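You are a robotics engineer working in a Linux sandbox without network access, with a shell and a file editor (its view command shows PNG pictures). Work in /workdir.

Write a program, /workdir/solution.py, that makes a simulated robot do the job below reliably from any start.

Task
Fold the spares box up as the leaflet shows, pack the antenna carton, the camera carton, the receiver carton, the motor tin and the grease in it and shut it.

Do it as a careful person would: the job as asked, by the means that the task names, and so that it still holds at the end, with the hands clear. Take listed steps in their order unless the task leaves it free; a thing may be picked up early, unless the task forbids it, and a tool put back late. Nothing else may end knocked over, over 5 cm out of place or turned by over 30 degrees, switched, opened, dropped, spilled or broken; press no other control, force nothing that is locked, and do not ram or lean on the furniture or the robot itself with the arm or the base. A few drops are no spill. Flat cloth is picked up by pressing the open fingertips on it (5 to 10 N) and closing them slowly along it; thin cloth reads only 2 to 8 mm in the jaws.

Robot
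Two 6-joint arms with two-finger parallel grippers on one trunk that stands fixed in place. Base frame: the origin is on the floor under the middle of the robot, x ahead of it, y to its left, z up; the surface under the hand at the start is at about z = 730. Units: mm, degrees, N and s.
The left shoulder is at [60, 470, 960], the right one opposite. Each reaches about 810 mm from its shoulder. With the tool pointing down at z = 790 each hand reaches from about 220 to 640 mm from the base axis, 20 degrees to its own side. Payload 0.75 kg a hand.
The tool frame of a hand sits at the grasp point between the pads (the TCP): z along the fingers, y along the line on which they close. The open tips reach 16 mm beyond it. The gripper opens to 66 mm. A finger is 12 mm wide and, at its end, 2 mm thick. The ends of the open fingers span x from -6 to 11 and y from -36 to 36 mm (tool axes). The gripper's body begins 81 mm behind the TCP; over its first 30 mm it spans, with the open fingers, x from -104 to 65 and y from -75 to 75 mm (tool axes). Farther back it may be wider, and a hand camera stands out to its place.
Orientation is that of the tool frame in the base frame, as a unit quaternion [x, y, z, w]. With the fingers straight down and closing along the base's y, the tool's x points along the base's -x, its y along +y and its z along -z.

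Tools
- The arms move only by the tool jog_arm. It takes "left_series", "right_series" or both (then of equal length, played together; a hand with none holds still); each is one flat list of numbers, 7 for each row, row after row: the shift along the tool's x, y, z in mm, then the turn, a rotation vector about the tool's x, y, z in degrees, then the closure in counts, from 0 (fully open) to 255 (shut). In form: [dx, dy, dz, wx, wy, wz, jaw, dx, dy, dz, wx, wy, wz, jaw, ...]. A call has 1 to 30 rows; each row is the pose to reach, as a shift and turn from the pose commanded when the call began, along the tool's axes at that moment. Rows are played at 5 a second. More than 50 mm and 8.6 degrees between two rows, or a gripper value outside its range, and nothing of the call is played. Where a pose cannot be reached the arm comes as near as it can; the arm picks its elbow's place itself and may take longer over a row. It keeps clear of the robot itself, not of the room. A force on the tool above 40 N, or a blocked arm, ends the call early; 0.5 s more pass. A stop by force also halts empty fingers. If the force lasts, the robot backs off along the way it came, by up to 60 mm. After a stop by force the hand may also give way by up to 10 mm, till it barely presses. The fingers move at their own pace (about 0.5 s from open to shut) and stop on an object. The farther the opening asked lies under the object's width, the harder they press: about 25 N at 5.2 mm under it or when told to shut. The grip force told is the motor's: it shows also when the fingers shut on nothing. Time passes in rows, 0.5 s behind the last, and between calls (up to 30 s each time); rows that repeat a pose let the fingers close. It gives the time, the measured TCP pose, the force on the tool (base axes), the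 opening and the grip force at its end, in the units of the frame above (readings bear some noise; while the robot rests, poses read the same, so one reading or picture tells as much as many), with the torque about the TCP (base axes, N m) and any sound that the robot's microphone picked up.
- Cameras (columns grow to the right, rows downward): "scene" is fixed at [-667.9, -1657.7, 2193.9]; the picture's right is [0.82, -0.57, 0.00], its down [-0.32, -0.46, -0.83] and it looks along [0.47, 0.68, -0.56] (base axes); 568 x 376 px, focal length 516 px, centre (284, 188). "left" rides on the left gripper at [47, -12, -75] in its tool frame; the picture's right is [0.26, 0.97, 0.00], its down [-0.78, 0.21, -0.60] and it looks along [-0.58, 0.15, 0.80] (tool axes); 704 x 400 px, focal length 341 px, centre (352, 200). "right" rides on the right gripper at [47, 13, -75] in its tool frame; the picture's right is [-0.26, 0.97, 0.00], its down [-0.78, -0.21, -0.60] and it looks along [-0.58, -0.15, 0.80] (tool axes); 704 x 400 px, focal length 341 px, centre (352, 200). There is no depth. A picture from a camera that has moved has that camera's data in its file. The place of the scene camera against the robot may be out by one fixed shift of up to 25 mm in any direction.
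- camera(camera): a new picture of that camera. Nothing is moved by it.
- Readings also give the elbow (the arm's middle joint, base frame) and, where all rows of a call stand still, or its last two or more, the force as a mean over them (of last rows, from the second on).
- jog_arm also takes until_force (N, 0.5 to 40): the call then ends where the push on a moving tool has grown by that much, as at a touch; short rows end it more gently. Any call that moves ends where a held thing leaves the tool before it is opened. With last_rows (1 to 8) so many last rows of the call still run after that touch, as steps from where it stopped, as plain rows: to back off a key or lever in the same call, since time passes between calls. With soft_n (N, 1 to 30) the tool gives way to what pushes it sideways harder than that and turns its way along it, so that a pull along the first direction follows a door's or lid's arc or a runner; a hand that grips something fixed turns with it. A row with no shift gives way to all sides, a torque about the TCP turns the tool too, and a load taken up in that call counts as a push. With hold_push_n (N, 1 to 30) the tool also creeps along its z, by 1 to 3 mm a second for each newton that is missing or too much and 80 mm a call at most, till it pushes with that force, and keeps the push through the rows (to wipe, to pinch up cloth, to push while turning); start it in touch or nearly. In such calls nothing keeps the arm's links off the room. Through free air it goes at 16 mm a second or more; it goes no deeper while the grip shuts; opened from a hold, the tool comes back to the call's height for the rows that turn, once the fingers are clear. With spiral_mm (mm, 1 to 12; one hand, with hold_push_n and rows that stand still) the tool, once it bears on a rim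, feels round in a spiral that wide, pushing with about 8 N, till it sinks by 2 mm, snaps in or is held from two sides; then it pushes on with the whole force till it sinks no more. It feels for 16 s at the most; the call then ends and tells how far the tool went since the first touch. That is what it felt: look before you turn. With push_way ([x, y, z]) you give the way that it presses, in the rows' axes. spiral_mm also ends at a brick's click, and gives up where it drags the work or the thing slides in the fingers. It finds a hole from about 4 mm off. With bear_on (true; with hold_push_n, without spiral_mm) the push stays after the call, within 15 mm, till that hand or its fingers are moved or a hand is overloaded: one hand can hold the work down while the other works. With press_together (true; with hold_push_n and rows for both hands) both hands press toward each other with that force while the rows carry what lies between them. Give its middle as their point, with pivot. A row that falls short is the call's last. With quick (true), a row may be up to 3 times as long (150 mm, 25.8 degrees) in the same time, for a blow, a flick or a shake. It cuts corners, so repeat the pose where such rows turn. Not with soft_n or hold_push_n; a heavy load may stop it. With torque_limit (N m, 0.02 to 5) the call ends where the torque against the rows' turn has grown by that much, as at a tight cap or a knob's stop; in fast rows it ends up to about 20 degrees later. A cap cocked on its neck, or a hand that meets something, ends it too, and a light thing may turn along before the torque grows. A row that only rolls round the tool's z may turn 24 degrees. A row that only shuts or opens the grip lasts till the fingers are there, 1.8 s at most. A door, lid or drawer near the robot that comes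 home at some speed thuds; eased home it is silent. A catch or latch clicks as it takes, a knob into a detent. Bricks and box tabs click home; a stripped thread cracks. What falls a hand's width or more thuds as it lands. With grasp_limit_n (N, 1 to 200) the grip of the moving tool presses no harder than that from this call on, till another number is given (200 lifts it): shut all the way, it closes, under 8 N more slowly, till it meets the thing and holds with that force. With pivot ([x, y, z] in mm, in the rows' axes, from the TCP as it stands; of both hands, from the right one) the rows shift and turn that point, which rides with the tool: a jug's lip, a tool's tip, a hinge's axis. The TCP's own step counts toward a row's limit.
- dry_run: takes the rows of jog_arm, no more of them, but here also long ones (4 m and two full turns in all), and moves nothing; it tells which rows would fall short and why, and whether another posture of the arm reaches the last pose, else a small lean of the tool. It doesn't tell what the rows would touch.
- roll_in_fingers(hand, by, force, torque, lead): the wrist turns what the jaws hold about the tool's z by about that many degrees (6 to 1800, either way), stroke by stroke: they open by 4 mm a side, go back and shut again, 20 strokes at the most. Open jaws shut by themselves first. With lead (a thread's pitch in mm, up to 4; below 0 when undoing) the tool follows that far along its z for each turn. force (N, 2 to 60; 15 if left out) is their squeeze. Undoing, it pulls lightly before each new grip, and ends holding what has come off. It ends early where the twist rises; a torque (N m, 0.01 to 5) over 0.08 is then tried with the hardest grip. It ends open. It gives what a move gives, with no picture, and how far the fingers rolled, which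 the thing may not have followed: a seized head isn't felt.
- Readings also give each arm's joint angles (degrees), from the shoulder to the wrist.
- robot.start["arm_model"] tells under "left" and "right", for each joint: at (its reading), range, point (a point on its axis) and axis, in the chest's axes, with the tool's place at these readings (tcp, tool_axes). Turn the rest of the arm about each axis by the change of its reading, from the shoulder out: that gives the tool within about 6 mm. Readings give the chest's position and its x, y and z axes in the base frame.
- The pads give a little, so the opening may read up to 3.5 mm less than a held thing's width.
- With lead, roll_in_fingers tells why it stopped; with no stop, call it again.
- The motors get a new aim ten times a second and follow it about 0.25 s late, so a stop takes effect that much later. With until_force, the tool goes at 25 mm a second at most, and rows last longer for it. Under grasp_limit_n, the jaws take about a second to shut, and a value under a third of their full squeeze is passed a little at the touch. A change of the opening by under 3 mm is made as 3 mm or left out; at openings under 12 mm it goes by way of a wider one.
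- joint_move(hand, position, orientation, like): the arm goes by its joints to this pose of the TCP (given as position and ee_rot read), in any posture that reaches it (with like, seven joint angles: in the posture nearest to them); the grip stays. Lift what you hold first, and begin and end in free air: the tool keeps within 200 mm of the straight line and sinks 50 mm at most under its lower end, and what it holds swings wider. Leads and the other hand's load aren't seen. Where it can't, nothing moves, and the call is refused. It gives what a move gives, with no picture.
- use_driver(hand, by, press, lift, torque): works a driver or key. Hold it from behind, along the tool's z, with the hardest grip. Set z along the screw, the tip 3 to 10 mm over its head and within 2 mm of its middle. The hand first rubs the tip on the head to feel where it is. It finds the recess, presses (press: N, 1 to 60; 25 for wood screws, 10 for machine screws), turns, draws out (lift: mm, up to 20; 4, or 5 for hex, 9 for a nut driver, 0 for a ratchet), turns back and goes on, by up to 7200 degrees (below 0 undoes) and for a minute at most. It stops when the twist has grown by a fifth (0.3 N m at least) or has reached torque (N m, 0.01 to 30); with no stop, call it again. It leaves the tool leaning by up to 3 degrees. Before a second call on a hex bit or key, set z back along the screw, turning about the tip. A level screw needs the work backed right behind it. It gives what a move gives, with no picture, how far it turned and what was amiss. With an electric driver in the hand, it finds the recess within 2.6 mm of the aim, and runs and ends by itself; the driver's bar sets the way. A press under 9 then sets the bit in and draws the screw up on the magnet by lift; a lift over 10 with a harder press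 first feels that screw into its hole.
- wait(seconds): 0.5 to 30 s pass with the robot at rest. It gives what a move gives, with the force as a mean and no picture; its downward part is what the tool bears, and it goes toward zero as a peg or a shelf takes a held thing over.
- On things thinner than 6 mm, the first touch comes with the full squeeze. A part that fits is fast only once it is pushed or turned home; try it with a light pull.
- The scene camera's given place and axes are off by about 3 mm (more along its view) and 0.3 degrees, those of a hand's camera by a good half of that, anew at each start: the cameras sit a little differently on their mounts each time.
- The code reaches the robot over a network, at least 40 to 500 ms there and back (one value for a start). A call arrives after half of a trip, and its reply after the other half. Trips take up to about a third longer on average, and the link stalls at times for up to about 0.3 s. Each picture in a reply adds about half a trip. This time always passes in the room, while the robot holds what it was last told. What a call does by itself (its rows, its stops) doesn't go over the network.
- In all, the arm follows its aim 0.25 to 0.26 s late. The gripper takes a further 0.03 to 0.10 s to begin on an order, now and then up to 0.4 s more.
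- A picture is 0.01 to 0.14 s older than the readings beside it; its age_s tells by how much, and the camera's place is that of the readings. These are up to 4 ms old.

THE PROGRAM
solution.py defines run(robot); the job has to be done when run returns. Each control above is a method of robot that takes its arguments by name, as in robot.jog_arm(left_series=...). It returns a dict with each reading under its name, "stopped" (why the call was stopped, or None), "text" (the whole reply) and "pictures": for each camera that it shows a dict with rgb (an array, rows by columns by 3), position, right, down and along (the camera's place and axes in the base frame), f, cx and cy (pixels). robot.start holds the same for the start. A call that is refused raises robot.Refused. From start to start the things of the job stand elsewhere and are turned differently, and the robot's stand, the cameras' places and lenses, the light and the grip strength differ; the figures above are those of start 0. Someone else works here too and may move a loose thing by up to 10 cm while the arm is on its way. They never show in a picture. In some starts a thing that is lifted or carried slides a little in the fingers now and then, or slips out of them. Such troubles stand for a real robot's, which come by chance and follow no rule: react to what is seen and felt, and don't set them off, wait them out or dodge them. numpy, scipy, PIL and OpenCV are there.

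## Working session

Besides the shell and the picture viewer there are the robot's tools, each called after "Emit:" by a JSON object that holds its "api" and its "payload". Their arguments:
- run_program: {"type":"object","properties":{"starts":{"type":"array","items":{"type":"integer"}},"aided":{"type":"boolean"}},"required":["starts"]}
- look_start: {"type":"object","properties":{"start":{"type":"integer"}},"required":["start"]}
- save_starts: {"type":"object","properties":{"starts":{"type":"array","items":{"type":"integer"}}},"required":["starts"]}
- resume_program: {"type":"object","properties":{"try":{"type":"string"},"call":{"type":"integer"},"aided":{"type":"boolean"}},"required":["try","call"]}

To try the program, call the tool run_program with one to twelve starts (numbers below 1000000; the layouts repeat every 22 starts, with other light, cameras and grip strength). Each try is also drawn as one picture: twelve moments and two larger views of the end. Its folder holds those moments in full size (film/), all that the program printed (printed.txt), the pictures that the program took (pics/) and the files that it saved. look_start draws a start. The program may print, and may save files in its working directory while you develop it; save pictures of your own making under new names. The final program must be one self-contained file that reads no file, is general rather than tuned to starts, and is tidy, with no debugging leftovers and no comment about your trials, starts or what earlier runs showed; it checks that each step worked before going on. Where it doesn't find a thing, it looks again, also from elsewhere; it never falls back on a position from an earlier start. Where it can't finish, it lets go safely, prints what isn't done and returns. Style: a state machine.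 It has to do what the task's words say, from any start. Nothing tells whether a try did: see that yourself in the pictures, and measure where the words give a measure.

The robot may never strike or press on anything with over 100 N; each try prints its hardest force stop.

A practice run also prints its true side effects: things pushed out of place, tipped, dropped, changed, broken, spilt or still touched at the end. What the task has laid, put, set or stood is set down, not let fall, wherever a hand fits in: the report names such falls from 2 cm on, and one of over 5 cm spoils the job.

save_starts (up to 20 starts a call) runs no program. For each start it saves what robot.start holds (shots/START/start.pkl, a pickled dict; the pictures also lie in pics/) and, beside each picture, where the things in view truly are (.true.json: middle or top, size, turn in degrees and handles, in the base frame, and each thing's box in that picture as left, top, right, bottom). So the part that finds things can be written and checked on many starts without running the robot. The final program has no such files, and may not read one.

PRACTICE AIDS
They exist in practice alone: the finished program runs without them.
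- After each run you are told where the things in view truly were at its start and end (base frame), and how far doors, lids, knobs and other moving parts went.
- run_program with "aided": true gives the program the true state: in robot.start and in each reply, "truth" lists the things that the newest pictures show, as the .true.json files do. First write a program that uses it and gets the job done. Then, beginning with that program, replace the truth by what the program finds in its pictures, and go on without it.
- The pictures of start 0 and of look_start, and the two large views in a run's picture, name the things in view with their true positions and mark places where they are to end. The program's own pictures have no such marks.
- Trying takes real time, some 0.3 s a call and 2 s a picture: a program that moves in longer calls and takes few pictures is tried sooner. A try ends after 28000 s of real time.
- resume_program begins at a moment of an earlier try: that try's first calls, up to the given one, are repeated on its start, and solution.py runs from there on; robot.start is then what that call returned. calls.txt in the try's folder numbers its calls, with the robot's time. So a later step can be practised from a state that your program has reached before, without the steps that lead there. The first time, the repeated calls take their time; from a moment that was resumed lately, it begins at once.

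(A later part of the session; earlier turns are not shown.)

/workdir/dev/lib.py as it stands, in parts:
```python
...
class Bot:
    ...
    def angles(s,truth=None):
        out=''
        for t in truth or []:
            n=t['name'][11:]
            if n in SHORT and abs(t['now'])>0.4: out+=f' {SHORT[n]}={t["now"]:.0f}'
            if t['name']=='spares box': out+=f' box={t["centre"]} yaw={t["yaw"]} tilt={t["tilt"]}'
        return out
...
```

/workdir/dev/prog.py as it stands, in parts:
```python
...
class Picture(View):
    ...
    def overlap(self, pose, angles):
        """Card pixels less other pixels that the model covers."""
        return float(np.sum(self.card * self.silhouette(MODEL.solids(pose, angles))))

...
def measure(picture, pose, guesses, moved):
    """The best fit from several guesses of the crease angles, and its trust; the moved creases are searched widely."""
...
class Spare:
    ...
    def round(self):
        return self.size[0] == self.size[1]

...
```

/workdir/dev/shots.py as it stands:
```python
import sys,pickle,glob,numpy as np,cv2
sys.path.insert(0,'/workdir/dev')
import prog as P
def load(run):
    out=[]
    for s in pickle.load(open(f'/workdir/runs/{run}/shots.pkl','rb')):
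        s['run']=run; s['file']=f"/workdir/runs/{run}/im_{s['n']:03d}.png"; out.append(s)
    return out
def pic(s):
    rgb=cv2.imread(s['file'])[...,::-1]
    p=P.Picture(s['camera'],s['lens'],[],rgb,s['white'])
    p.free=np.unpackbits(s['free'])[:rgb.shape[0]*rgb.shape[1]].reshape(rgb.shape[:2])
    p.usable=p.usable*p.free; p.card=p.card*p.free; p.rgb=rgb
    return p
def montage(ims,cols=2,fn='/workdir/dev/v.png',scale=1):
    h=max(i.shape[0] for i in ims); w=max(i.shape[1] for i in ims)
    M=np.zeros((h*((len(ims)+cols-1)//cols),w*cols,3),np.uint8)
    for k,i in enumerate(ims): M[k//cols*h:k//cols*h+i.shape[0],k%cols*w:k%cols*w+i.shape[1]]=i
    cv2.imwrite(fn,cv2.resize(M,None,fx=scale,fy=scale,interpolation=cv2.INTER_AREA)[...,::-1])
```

```bash
cd /workdir; nproc; cat > dev/bias.py <<'E'
import sys,glob,numpy as np,pickle,os
sys.path.insert(0,'/workdir/dev')
import shots as S, prog as P
from prog import *
from multiprocessing import Pool
MINE={'flap':'lid flap','left wing':'left lid wing','right wing':'right lid wing'}
def job(run):
    out=[]
    for sh in S.load(run):
        if 'inspect' in sh['where'] and len(sh['guesses'])>1 and sh['moved']:
            p=S.pic(sh); row=[]
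            tr={k:sh['T'].get('spares box '+MINE.get(k,k),{}).get('now',np.nan) for k in sh['moved']}
            for g in sh['guesses']:
                m=measure(p,sh['pose'],[g],sh['moved']); row.append((p.overlap(m.pose,m.angles),{k:m.angles[k] for k in tr},m.trust))
            out.append((run,sh['n'],tr,row))
    return out
if __name__=='__main__':
    runs=[os.path.basename(d) for a in sys.argv[1:] for d in sorted(glob.glob(f'/workdir/runs/{a}_*'))]
    with Pool(2) as p: R=sum(p.map(job,runs),[])
    pickle.dump(R,open('/tmp/bias.pkl','wb'))
E
OMP_NUM_THREADS=1 python dev/bias.py 072 067 065; cat > /tmp/b2.py <<'E'
import pickle,numpy as np
R=pickle.load(open('/tmp/bias.pkl','rb')); print(len(R))
for run,n,tr,row in R:
    errs=[np.nanmax([abs(a[k]-tr[k]) for k in tr]+[0]) for _,a,_ in row]
    j=int(np.argmax([r[0] for r in row]))
    if j and abs(errs[j]-errs[0])>10 and row[j][0]-row[0][0]<900:
        print('FIRST' if errs[0]<errs[j] else 'other',run,n,f'gain {row[j][0]-row[0][0]:.0f}',{k:(round(tr[k]) if tr[k]==tr[k] else None,round(row[0][1][k]),round(row[j][1][k])) for k in tr})
E
python /tmp/b2.py | sort -k1,1 -k5,5n | cut -c1-170
```

```text
2
667
FIRST 067_start14 631 gain 1 {'back wall': (87, 86, 87), 'flap': (84, 88, 46), 'lid': (95, 91, 100)}
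FIRST 072_start126 746 gain 2 {'back wall': (87, 86, 87), 'flap': (85, 88, 46), 'lid': (95, 91, 99)}
FIRST 072_start116 636 gain 3 {'back wall': (87, 86, 87), 'flap': (84, 88, 46), 'lid': (95, 91, 100)}
FIRST 067_start3 601 gain 4 {'back wall': (88, 87, 87), 'flap': (84, 88, 46), 'lid': (96, 90, 99)}
FIRST 072_start119 619 gain 5 {'back wall': (87, 88, 90), 'flap': (86, 88, 46), 'lid': (94, 90, 96)}
FIRST 067_start0 596 gain 6 {'back wall': (87, 87, 87), 'flap': (84, 88, 46), 'lid': (95, 90, 99)}
FIRST 065_start1 651 gain 7 {'back wall': (87, 87, 88), 'flap': (85, 88, 45), 'lid': (94, 90, 101)}
FIRST 072_start120 585 gain 7 {'back wall': (87, 86, 86), 'flap': (85, 88, 46), 'lid': (95, 91, 101)}
FIRST 065_start10 690 gain 8 {'back wall': (87, 87, 88), 'flap': (84, 88, 46), 'lid': (95, 90, 99)}
FIRST 072_start122 593 gain 8 {'back wall': (87, 87, 87), 'flap': (84, 88, 45), 'lid': (96, 90, 101)}
FIRST 072_start121 613 gain 9 {'back wall': (87, 87, 87), 'flap': (86, 88, 46), 'lid': (94, 91, 100)}
FIRST 072_start117 589 gain 12 {'back wall': (87, 86, 87), 'flap': (86, 88, 46), 'lid': (94, 91, 100)}
FIRST 067_start18 597 gain 15 {'back wall': (87, 86, 87), 'flap': (86, 88, 46), 'lid': (93, 91, 100)}
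FIRST 067_start21 628 gain 17 {'back wall': (87, 86, 86), 'flap': (85, 88, 46), 'lid': (95, 91, 100)}
FIRST 067_start2 613 gain 19 {'back wall': (87, 85, 86), 'flap': (84, 88, 46), 'lid': (95, 91, 100)}
FIRST 072_start125 636 gain 21 {'back wall': (87, 86, 86), 'flap': (85, 88, 46), 'lid': (94, 91, 100)}
FIRST 067_start13 626 gain 23 {'back wall': (87, 87, 87), 'flap': (85, 88, 46), 'lid': (95, 91, 100)}
FIRST 065_start11 559 gain 24 {'back wall': (87, 86, 87), 'flap': (85, 88, 46), 'lid': (95, 91, 99)}
FIRST 065_start8 656 gain 33 {'back wall': (87, 87, 88), 'flap': (86, 88, 46), 'lid': (94, 90, 99)}
FIRST 072_start111 614 gain 33 {'back wall': (87, 87, 87), 'flap': (85, 88, 46), 'lid': (94, 90, 100)}
FIRST 065_start16 621 gain 34 {'back wall': (87, 87, 87), 'flap': (85, 88, 46), 'lid': (95, 91, 100)}
FIRST 067_start17 656 gain 43 {'back wall': (87, 86, 87), 'flap': (84, 88, 46), 'lid': (95, 91, 100)}
other 072_start111 135 gain 6 {'right back ear': (0, -6, -1), 'right front ear': (0, -8, 2), 'right side': (24, 36, 24)}
other 067_start21 412 gain 41 {'flap': (2, 16, 1)}
other 072_start120 366 gain 56 {'flap': (4, 14, 3)}
other 067_start13 387 gain 78 {'flap': (4, 19, 3)}
other 067_start0 364 gain 80 {'flap': (5, 18, 5)}
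other 067_start17 351 gain 88 {'flap': (0, 17, 0)}
other 072_start126 568 gain 88 {'right wing': (31, 53, 20)}
other 072_start118 384 gain 95 {'flap': (4, 16, 3)}
other 072_start115 335 gain 98 {'flap': (4, 17, 4)}
other 067_start20 365 gain 106 {'flap': (4, 16, 3)}
other 072_start122 356 gain 108 {'flap': (3, 17, 2)}
other 072_start125 440 gain 127 {'left wing': (30, 51, 27)}
other 065_start5 347 gain 133 {'flap': (0, 17, 0)}
other 072_start125 481 gain 162 {'right wing': (29, 52, 21)}
other 067_start3 432 gain 165 {'right wing': (26, 52, 20)}
other 072_start111 417 gain 165 {'left wing': (26, 53, 26)}
other 072_start126 505 gain 182 {'right wing': (1, 59, 4)}
other 065_start1 492 gain 184 {'right wing': (31, 55, 19)}
other 067_start2 432 gain 184 {'right wing': (26, 55, 19)}
other 067_start17 452 gain 205 {'right wing': (30, 54, 26)}
other 067_start14 417 gain 209 {'right wing': (25, 53, 19)}
other 065_start10 482 gain 223 {'left wing': (26, 53, 26)}
other 072_start126 532 gain 223 {'right wing': (1, 59, 3)}
other 067_start0 451 gain 225 {'right wing': (27, 52, 17)}
other 067_start2 396 gain 226 {'left wing': (28, 55, 20)}
other 065_start7 451 gain 227 {'right wing': (5, 57, 6)}
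other 072_start122 448 gain 227 {'right wing': (25, 53, 20)}
other 065_start6 393 gain 232 {'left wing': (28, 54, 26)}
other 072_start114 456 gain 245 {'right wing': (28, 53, 25)}
other 072_start117 446 gain 245 {'right wing': (26, 54, 26)}
other 072_start122 408 gain 252 {'left wing': (28, 54, 21)}
other 065_start12 462 gain 255 {'right wing': (25, 53, 19)}
other 065_start8 479 gain 255 {'right wing': (25, 54, 25)}
other 072_start126 491 gain 255 {'right wing': (1, 59, 1)}
other 072_start120 418 gain 267 {'left wing': (6, 59, 6)}
other 072_start118 435 gain 271 {'left wing': (27, 54, 21)}
other 065_start6 431 gain 272 {'right wing': (28, 55, 26)}
other 072_start126 477 gain 272 {'right wing': (1, 58, 2)}
other 072_start126 438 gain 273 {'right wing': (0, 60, 1)}
other 072_start126 451 gain 286 {'right wing': (1, 59, 1)}
other 065_start16 411 gain 288 {'left wing': (26, 55, 25)}
other 067_start17 416 gain 294 {'left wing': (33, 56, 27)}
other 067_start19 437 gain 295 {'right wing': (25, 53, 17)}
other 072_start116 489 gain 300 {'right wing': (26, 54, 18)}
other 072_start126 465 gain 301 {'right wing': (1, 59, 2)}
other 065_start8 438 gain 321 {'left wing': (28, 53, 25)}
other 065_start10 471 gain 331 {'left wing': (5, 58, 5)}
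other 065_start12 423 gain 331 {'left wing': (30, 55, 22)}
other 065_start1 452 gain 338 {'left wing': (32, 54, 22)}
other 065_start5 420 gain 343 {'left wing': (28, 53, 26)}
other 072_start119 421 gain 352 {'right wing': (26, 53, 20)}
other 065_start10 460 gain 380 {'left wing': (0, 61, 0)}
other 067_start19 395 gain 387 {'left wing': (28, 56, 25)}
other 072_start126 543 gain 485 {'right wing': (4, 59, 6)}
```

```bash
cd /workdir && ls && wc -l src/*.py && cat build.sh && grep -n "300 \*" src/2_vis.py
```

```text
build.sh
dev
dryall.sh
pics
runs
shots
solution.py
src
src_058
src_059
src_065
src_067
src_072
start0
tr.sh
  471 src/1_geo.py
  406 src/2_vis.py
  492 src/3_box.py
  469 src/4_job.py
 1838 total
#!/bin/bash
# usage: build.sh final | build.sh dev ['python dict of harness options']
cd /workdir
cat src/1_geo.py src/2_vis.py src/3_box.py src/4_job.py > dev/prog.py
cp dev/prog.py solution.py
if [ "$1" = dev ]; then
cat >> solution.py <<EOT


import sys; sys.path.insert(0,'/workdir/dev')
import harness
def run(robot):
    harness.run(robot, globals(), **${2:-{\}})
EOT
fi
python -m pyflakes dev/prog.py 2>/dev/null; python -c "import ast;ast.parse(open('solution.py').read())"; wc -l dev/prog.py
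263:    best = max(fits, key=lambda fit: picture.overlap(fit.pose, fit.angles) + 300 * (fit is fits[0]))
```

```bash
cd /workdir && cat src/1_geo.py
```

```text
"""Folds the spares box, packs the five spares in it and shuts it.

The hand cameras first measure the flat card from several postures, which calibrates both arms. After that every
move is planned in the box's own frame (u towards the lid, v to its left, z up from the table) and is checked by
fitting a hinged model of the card to a new picture. Units are mm, degrees and N.
"""
from collections import Counter, namedtuple
from dataclasses import dataclass
from enum import Enum
from itertools import product

import cv2
import numpy as np
from scipy.spatial.transform import Rotation

TABLE = 730.0
STAND_FRONT, STAND_BOTTOM, STAND_TOP = 176.0, 775.0, 838.0
SIGN = {"left": 1, "right": -1}
OTHER = {"left": "right", "right": "left"}


class Trouble(Exception):
    """A step did not work out."""


class LostHold(Trouble):
    """What the fingers held has left them."""


# ---------------------------------------------------------------------------------------------------- geometry

def frame(shift=(0, 0, 0), turn=(0, 0, 0)):
    pose = np.eye(4)
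    pose[:3, :3] = cv2.Rodrigues(np.radians(np.asarray(turn, float)))[0]
    pose[:3, 3] = shift
    return pose


def at(x, y, z):
    return frame((x, y, z))


def rx(angle):
    return frame(turn=(angle, 0, 0))


def ry(angle):
    return frame(turn=(0, angle, 0))


def rz(angle):
    return frame(turn=(0, 0, angle))


def on_table(x, y, yaw=0.0):
    return frame((x, y, TABLE), (0, 0, yaw))


def yaw_of(pose):
    return float(np.degrees(np.arctan2(pose[1, 0], pose[0, 0])))


def inverse(pose):
    result = np.eye(4)
    result[:3, :3] = pose[:3, :3].T
    result[:3, 3] = -pose[:3, :3].T @ pose[:3, 3]
    return result


def apply(pose, points):
    return np.asarray(points, float) @ pose[:3, :3].T + pose[:3, 3]


def step_between(start, end):
    """Shift and rotation vector that lead from one pose to another, in the axes of the first."""
    step = inverse(start) @ end
    return np.r_[step[:3, 3], Rotation.from_matrix(step[:3, :3]).as_rotvec(degrees=True)]


def apart(start, end):
    step = step_between(start, end)
    return np.linalg.norm(step[:3]), np.linalg.norm(step[3:])


def blend(start, end, share):
    step = step_between(start, end) * share
    return start @ frame(step[:3], step[3:])


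def raised(pose, height):
    return at(0, 0, height) @ pose


def glide(start, end, parts=6):
    """Level poses along a straight line, turning the shorter way about the vertical."""
    turn = (yaw_of(end) - yaw_of(start) + 180) % 360 - 180
    return [frame(start[:3, 3] + (end[:3, 3] - start[:3, 3]) * share, (0, 0, yaw_of(start) + turn * share))
            for share in np.linspace(0, 1, parts + 1)]


def ray(angle):
    """Direction (y, z) of a panel that lay towards -y and has been folded by this angle."""
    return np.array([-np.cos(np.radians(angle)), np.sin(np.radians(angle))])


def tween(keys, parts):
    """The key rows with evenly spaced rows between them."""
    keys = np.array(keys, float)
    return [keys[0]] + [a + (b - a) * k / parts for a, b in zip(keys, keys[1:]) for k in range(1, parts + 1)]


def block(xs, ys, zs):
    return np.array(list(product(xs, ys, zs)), float)


def common_area(*solids):
    """The area that two convex solids share when seen from above."""
    return cv2.intersectConvexConvex(*(cv2.convexHull(solid[:, :2].astype(np.float32)) for solid in solids))[0]


DOWN = ry(180)
MIRROR = np.diag([1.0, -1.0, 1.0, 1.0])
FINGERTIPS = at(-3, 0, -16)


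# -------------------------------------------------------------------------------------------------------- arms

def finger_solids(gap):
    finger = [np.vstack([block((-2, 9), (0, 2.5), (17.5,)), block((-27, 27), (5, 26), (-47,))]),
              block((-27, 29), (5, 30), (-72, -47))]
    return [(part + (0, gap / 2, 0)) * (1, s, 1) for part in finger for s in (1, -1)]


HAND_SOLIDS = [block((-26, 28), (-80, 80), (-101, -69)), block((-107, -30), (-25, 25), (-148, -92)),
               block((25, 70), (-33, 33), (-100, -64)), block((-40, 40), (-40, 40), (-260, -98))]


class Arm:
    """One arm's kinematics, as built and as calibrated."""

    UPPER, FOREARM, WRIST = np.array([59.55, 0.0, 300.0]), 300.0, 199.7
    RANGE = np.array([[-175, 175], [-104, 70], [18, 178], [-175, 175], [8, 126], [-175, 175]], float)
    # Expected errors of: joint zeros, shoulder place and tilt, elbow, forearm, camera place and axes.
    SPREAD = np.array([.8, .4, .5, 2.5, 2, 2.5, 4, 4, 4, .3, .3] + [1.4] * 6 + [1.6] * 3 + [.15] * 3)
    PERFECT = np.zeros(len(SPREAD))

    def __init__(self, name):
        self.shoulder = np.array([60.0, 470.0 * SIGN[name], 960.0])
        self.sense = np.array([-SIGN[name], 1, 1, -SIGN[name], 1, -SIGN[name]])
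        self.errors = self.PERFECT.copy()

    def links(self, joints, errors):
        a = (joints + errors[:6]) * self.sense
        chain = [frame(self.shoulder + errors[6:9], (*errors[9:11], 0)) @ rz(a[0])]
        for link in (ry(a[1]), frame(self.UPPER + errors[11:14], (0, a[2] - 90, 0)),
                     frame(errors[14:17] + (self.FOREARM, 0, 0), (a[3], 0, 0)), ry(a[4]),
                     frame((self.WRIST, 0, 0), (a[5], 0, 0)), ry(90)):
            chain.append(chain[-1] @ link)
        return chain

    def read_pose(self, joints):
        return self.links(joints, self.PERFECT)[-1]

    def true_pose(self, joints):
        return self.links(joints, self.errors)[-1]

    def camera(self, joints, mount, errors=None):
        errors = self.errors if errors is None else errors
        return self.links(joints, errors)[-1] @ mount @ frame(errors[17:20], errors[20:23])

    def read_joints(self, pose, side=1):
        """Joint angles at which the arm would read this pose, with the wrist bent to this side."""
        wrist = pose[:3, 3] - self.WRIST * pose[:3, 2] - self.shoulder
        upper, crank = np.linalg.norm(self.UPPER), np.degrees(np.arctan2(self.UPPER[0], self.UPPER[2]))
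        span = np.clip(np.linalg.norm(wrist), 20, upper + self.FOREARM - 1e-6)
        waist = np.degrees(np.arctan2(wrist[1], wrist[0]))
        rise = np.degrees(np.arctan2(wrist[2], np.hypot(wrist[0], wrist[1])))
        spread = np.degrees(np.arccos((upper ** 2 + span ** 2 - self.FOREARM ** 2) / (2 * upper * span)))
        bend = np.degrees(np.arccos((upper ** 2 + self.FOREARM ** 2 - span ** 2) / (2 * upper * self.FOREARM)))
        shoulder, elbow = 90 - rise - spread - crank, 180 - bend + crank
        r = inverse(rz(waist) @ ry(shoulder + elbow - 90)) @ pose @ ry(-90)
        pitch = np.degrees(np.arccos(np.clip(r[0, 0], -1, 1)))
        roll, spin = np.degrees(np.arctan2(side * r[[1, 0], [0, 1]], side * r[[2, 0], [0, 2]] * (-1, 1)))
        return self.sense * (waist, shoulder, elbow, roll, side * pitch, spin)

    def solve(self, pose):
        """Joint readings at which the tool truly has this pose; a pose out of reach gives a stretched arm."""
        goal = pose
        for _ in range(3):
            joints = self.read_joints(goal) - self.errors[:6]
            goal = goal @ inverse(self.true_pose(joints)) @ pose
        return joints

    def margin(self, joints):
        """Degrees left to the nearest joint limit or to a straight wrist."""
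        return min(np.min(joints - self.RANGE[:, 0]), np.min(self.RANGE[:, 1] - joints))

    def within_reach(self, pose):
        """The pose, drawn in towards the shoulder if the arm is too short for it."""
        inward = (self.shoulder - pose[:3, 3]) * (1, 1, 0) / 100
        nearer = (at(*inward * percent) @ pose for percent in range(12))
        return next((each for each in nearer if self.margin(self.solve(each)) > 1), pose)

    def room(self, poses, gap=66):
        """The least margin along a path: degrees to a joint limit, or mm to the stand that the robot keeps clear of."""
        path = np.array([self.solve(pose) for pose in poses])
        if np.any(np.abs(np.diff(path, axis=0)) > 70):
            return -99.0
        points = np.vstack([(solid[:, None] * share + solid * (1 - share)).reshape(-1, 3)
                            for solid in HAND_SOLIDS + finger_solids(gap) for share in (0.25, 0.5)])
        x, _, z = np.vstack([apply(self.read_pose(joints), points) for joints in path]).T
        return min(*map(self.margin, path), np.maximum(x - STAND_FRONT, z - STAND_TOP).min())

    def torques(self, joints, force):
        """Joint torques (N m) that make the tool push with this force."""
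        chain = self.links(joints, self.errors)
        return self.sense * [np.cross(link[:3, axis], chain[-1][:3, 3] - link[:3, 3]) @ force / 1000
                             for link, axis in zip(chain, (2, 1, 1, 0, 1, 0))]


@dataclass
class Way:
    """A waypoint: true tool pose, jaw opening, and the force that the tool is to push with (base axes)."""
    pose: np.ndarray
    gap: float
    force: np.ndarray = (0.0, 0.0, 0.0)

    def towards(self, other, share):
        return Way(blend(self.pose, other.pose, share), self.gap + (other.gap - self.gap) * share,
                   np.add(self.force, np.subtract(other.force, self.force) * share))

    def slack(self):
        return Way(self.pose, self.gap)

    def raised(self, height):
        return Way(raised(self.pose, height), self.gap)


class Hand:
    """A hand's readings, and the commands that bring its soft, sticky joints to a waypoint."""

    # The joints' sag and friction in degrees: a constant, and a part for each metre that the arm is stretched out.
    SAG = np.array([[0, 0, .11, 0, 0, 0], [0, 2.15, .85, 0, 0, 0]])
    FRICTION = np.array([[.1, 0, .4, .19, .25, .18], [0, 1.7, 0, 0, 0, 0]])
    STIFFNESS = np.array([1.2, 3.5, 3.8, .8, 2.3, .5])

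    def __init__(self, name, reply):
        self.name, self.arm = name, Arm(name)
        self.trend, self.drift = np.zeros(6), np.zeros(6)
        self.read(reply)
        self.aim = Way(self.pose, self.gap)
        self.sent, self.sent_is_known = self.reading, False

    def read(self, reply):
        turn = Rotation.from_quat(reply[self.name + "_ee_rot"]).as_rotvec(degrees=True)
        self.reading = frame(reply[self.name + "_position"], turn)
        self.joints = self.arm.read_joints(self.reading, 1 if reply[self.name + "_joint angles"][5] > 0 else -1)
        self.gap, self.load = reply[self.name + "_finger_gap"], reply[self.name + "_wrist_force"][2]

    @property
    def pose(self):
        return self.arm.true_pose(self.joints)

    def settle(self):
        """Takes the place where the hand stands as its aim."""
        self.aim = Way(self.pose, self.aim.gap)

    def commands(self, start, ways):
        joints, result = self.arm.solve(start.pose), []
        least = min(0.5, self.arm.margin(joints) - 1)
        for way in ways:
            before, joints = joints, self.arm.solve(way.pose)
            if self.arm.margin(joints) < least:
                raise Trouble(f"the {self.name} hand cannot reach {way.pose[:3, 3].round()}")
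            self.trend = np.clip(self.trend + (joints - before) / 0.06, -1, 1)
            wrist = way.pose[:3, 3] - Arm.WRIST * way.pose[:3, 2] - self.arm.shoulder
            stretch = np.array([1, np.hypot(wrist[0], wrist[1]) / 1000])
            lead = stretch @ self.FRICTION * self.trend + self.arm.torques(joints, way.force) / self.STIFFNESS
            result.append((self.arm.read_pose(joints - stretch @ self.SAG - self.drift + lead), way.gap))
        return result

    def learn(self, joints_before):
        """Takes the lag that is left after a move through free air into account."""
        wanted = self.arm.solve(self.aim.pose)
        moved = (np.abs(self.trend) > 0.99) & (np.abs(wanted - joints_before) > 0.1)
        self.drift = np.clip(self.drift + 0.65 * moved * (self.joints - wanted), -0.8, 0.8)


class Rig:
    """Both hands, and all calls to the robot."""

    def __init__(self, robot):
        self.robot = robot
        self.hands = {name: Hand(name, robot.start) for name in SIGN}
        self.heard = ""

    def call(self, control, **arguments):
        try:
            reply = getattr(self.robot, control)(**arguments)
        except self.robot.Refused as refusal:
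            raise Trouble(f"{control} was refused: {refusal}") from refusal
        if "left_position" in reply:
            for hand in self.hands.values():
                hand.read(reply)
        self.heard += reply.get("heard") or ""
        return reply

    def swing(self, name, pose):
        """A joint move; afterwards the commanded pose is known exactly."""
        hand = self.hands[name]
        joints = hand.arm.solve(pose)
        command = hand.arm.read_pose(joints)
        self.call("joint_move", hand=name, position=command[:3, 3].tolist(),
                  orientation=Rotation.from_matrix(command[:3, :3]).as_quat().tolist(),
                  like=np.insert(joints, 2, 0).tolist())
        hand.sent, hand.sent_is_known, hand.drift = command, True, np.zeros(6)
        hand.settle()

    def play(self, paths, step=25, turn=7, dwell=0, free=False, **options):
        """Runs hands through their waypoints, which are paired one to one. With free, no contact is expected."""
        hands = [self.hands[name] for name in paths]
        if free:
            for hand in hands:
                hand.settle()
        count = max(len(path) for path in paths.values())
        keys = [[hand.aim, *paths[hand.name]] + paths[hand.name][-1:] * (count - len(paths[hand.name])) for hand in hands]
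        dense = [[] for _ in hands]
        for i in range(count):
            size = max(max(*np.divide(apart(key[i].pose, key[i + 1].pose), (step, turn)),
                           np.linalg.norm(np.subtract(key[i + 1].force, key[i].force)) / 6) for key in keys)
            parts = max(1, int(np.ceil(size - 1e-6)))
            for ways, key in zip(dense, keys):
                ways += [key[i].towards(key[i + 1], k / parts) for k in range(1, parts + 1)]
        rows = [hand.commands(hand.aim, ways + ways[-1:] * dwell) for hand, ways in zip(hands, dense)]
        before = [hand.joints for hand in hands]
        for hand, key in zip(hands, keys):
            hand.aim = key[-1]
        self.send(hands, list(zip(*rows)), options)
        if free:
            for hand, joints in zip(hands, before):
                hand.learn(joints)

    def send(self, hands, rows, options):
        """Sends rows of (command, gap), one pair for each hand, in as many calls as they need."""
        short, last = [], [hand.sent for hand in hands]
        for row in rows:
            parts = 1 + int(max(max(np.divide(apart(a, b), (48, 8.4))) for a, (b, _) in zip(last, row)))
            short += [[(blend(a, b, k / parts), gap) for a, (b, gap) in zip(last, row)] for k in range(1, parts + 1)]
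            last = [command for command, _ in row]
        for first in range(0, len(short), 30):
            series = {}
            for hand, column in zip(hands, zip(*short[first:first + 30])):
                series[hand.name + "_series"] = [round(float(value), 3) for command, gap in column for value in
                                                 (*step_between(hand.sent, command), np.clip(255 - gap * 255 / 66, 0, 255))]
                hand.sent = column[-1][0]
            reply = self.call("jog_arm", **series, **options)
            reason = reply["stopped"] or next((key for key in reply if "out of reach" in key), None)
            if reason:
                for hand in self.hands.values():
                    hand.sent, hand.sent_is_known = hand.reading, False
                    hand.settle()
                raise (LostHold if "left the tool" in reason else Trouble)(reason)

    def insist(self, name, ways, **options):
        """Moves a hand whose fingers may lose their hold on the way; both hands then take up their aims again."""
        paths = {hand.name: ways if hand.name == name else [hand.aim] for hand in self.hands.values()}
        try:
            self.play({name: ways}, **options)
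        except LostHold:
            self.play(paths, **options)

    def press(self, name, ways, limit):
        """Goes on through waypoints one at a time, till the hand reads this much upward force."""
        for way in ways:
            if self.hands[name].load > limit:
                return
            self.play({name: [way]})

    def drag(self, paths, gap):
        """Presses fingertips on something flat and takes it along; the hands' paths of poses have the same length."""
        for name, path in paths.items():
            self.go(name, Way(raised(path[0], 10), gap), exact=gap > 0)
        self.play({name: [Way(path[0], gap)] for name, path in paths.items()}, step=4)
        pulls = {}
        for name, path in paths.items():
            self.press(name, [Way(path[0], gap, (0, 0, -force)) for force in (3, 6, 9)], 12)
            down, along = self.hands[name].aim.force, (path[-1] - path[0])[:3, 3]
            pull = down + 3 * along / (np.linalg.norm(along) + 3)
            pulls[name] = [Way(pose, gap, pull) for pose in path] + [Way(path[-1], gap, down)]
        self.play(pulls, step=10)
        self.play({name: [Way(raised(self.hands[name].pose, z), gap) for z in (0, 12, 60)] for name in paths}, step=12)

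    def route(self, name, goal, clear):
        """Waypoints up to a clear height, over to the goal with all joints turning evenly, and down."""
        hand = self.hands[name]
        start, end = (hand.arm.within_reach(raised(pose, max(0, TABLE + clear + 16 - pose[2, 3])))
                      for pose in (hand.pose, goal.pose))
        first, last = hand.arm.solve(start), hand.arm.solve(end)
        ways = [Way(start, hand.aim.gap)]
        parts = 1 + int(np.abs(last - first).max() / 20)
        for share in np.arange(1, parts) / parts:
            pose = hand.arm.true_pose(first + (last - first) * share)
            dip = start[2, 3] + (end[2, 3] - start[2, 3]) * share - pose[2, 3]
            pose = hand.arm.within_reach(raised(pose, max(dip, 0)))
            ways.append(Way(pose, hand.aim.gap + (goal.gap - hand.aim.gap) * share))
        return ways + [Way(end, goal.gap), goal]

    def go(self, name, *ways, clear=85, exact=True):
        """Travels to the first waypoint from above, on through the others, and corrects what is left."""
        hand = self.hands[name]
        self.play({name: self.route(name, ways[0], clear) + list(ways[1:])}, step=30, turn=8, free=True)
        for _ in range(2 * exact):
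            if apart(hand.pose, hand.aim.pose)[0] > 1.2:
                self.play({name: [hand.aim]}, free=True)

    def lower(self, name, way, *heights):
        """Comes straight down to a waypoint, and makes up for the lag that shows at each of these heights."""
        for height in heights:
            self.play({name: [way.raised(height)]}, step=12, free=True)
        self.play({name: [way]}, step=8)

    def rest(self, *names):
        """Eases hands off what they touch and takes them out of the way."""
        for name in names:
            hand, home = self.hands[name], at(330, 300 * SIGN[name], 930) @ rx(-15 * SIGN[name]) @ DOWN
            if np.any(hand.aim.force):
                hand.settle()
                self.play({name: [hand.aim, hand.aim.raised(10)]}, step=10)
            if apart(hand.pose, home)[0] > 25:
                self.go(name, Way(home, hand.aim.gap), clear=130, exact=False)
            if not hand.sent_is_known:
                self.swing(name, raised(home, 12))


class Bench:
    """Writes a hand's moves in a frame whose -y points to that hand's side, as for the right hand."""

    def __init__(self, rig, name, pose):
        self.rig, self.hand, self.pose = rig, rig.hands[name], pose
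        self.flip = MIRROR if name == "left" else np.eye(4)

    def go(self, *ways, **options):
        self.rig.go(self.hand.name, *ways, **options)

    def play(self, *ways, **options):
        self.rig.play({self.hand.name: list(ways)}, **options)

    def insist(self, *ways, **options):
        self.rig.insist(self.hand.name, list(ways), **options)

    def press(self, ways, limit):
        self.rig.press(self.hand.name, ways, limit)

    def way(self, tool, gap, force=(0, 0)):
        axes = self.pose @ self.flip
        return Way(axes @ tool @ self.flip, gap, axes[:3, 1:3] @ force)

    def tips(self, point, lean, gap, force=(0, 0), offset=0.0):
        """Puts the middle of the fingertips at (y, z); the hand leans to its own side."""
        return self.way(at(0, *point) @ rx(lean) @ DOWN @ FINGERTIPS @ at(0, -offset, 0), gap, force)

    def outer(self, point, lean, gap, force=(0, 0)):
        return self.tips(point, lean, gap, force, -gap / 2)

    def inner(self, point, lean, gap, force=(0, 0)):
        return self.tips(point, lean, gap, force, gap / 2 + 1)

    def outer_place(self):
        tool = self.flip @ inverse(self.pose) @ self.hand.pose @ self.flip
        return apply(tool, (3, -self.hand.gap / 2, 16))[1:]
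```

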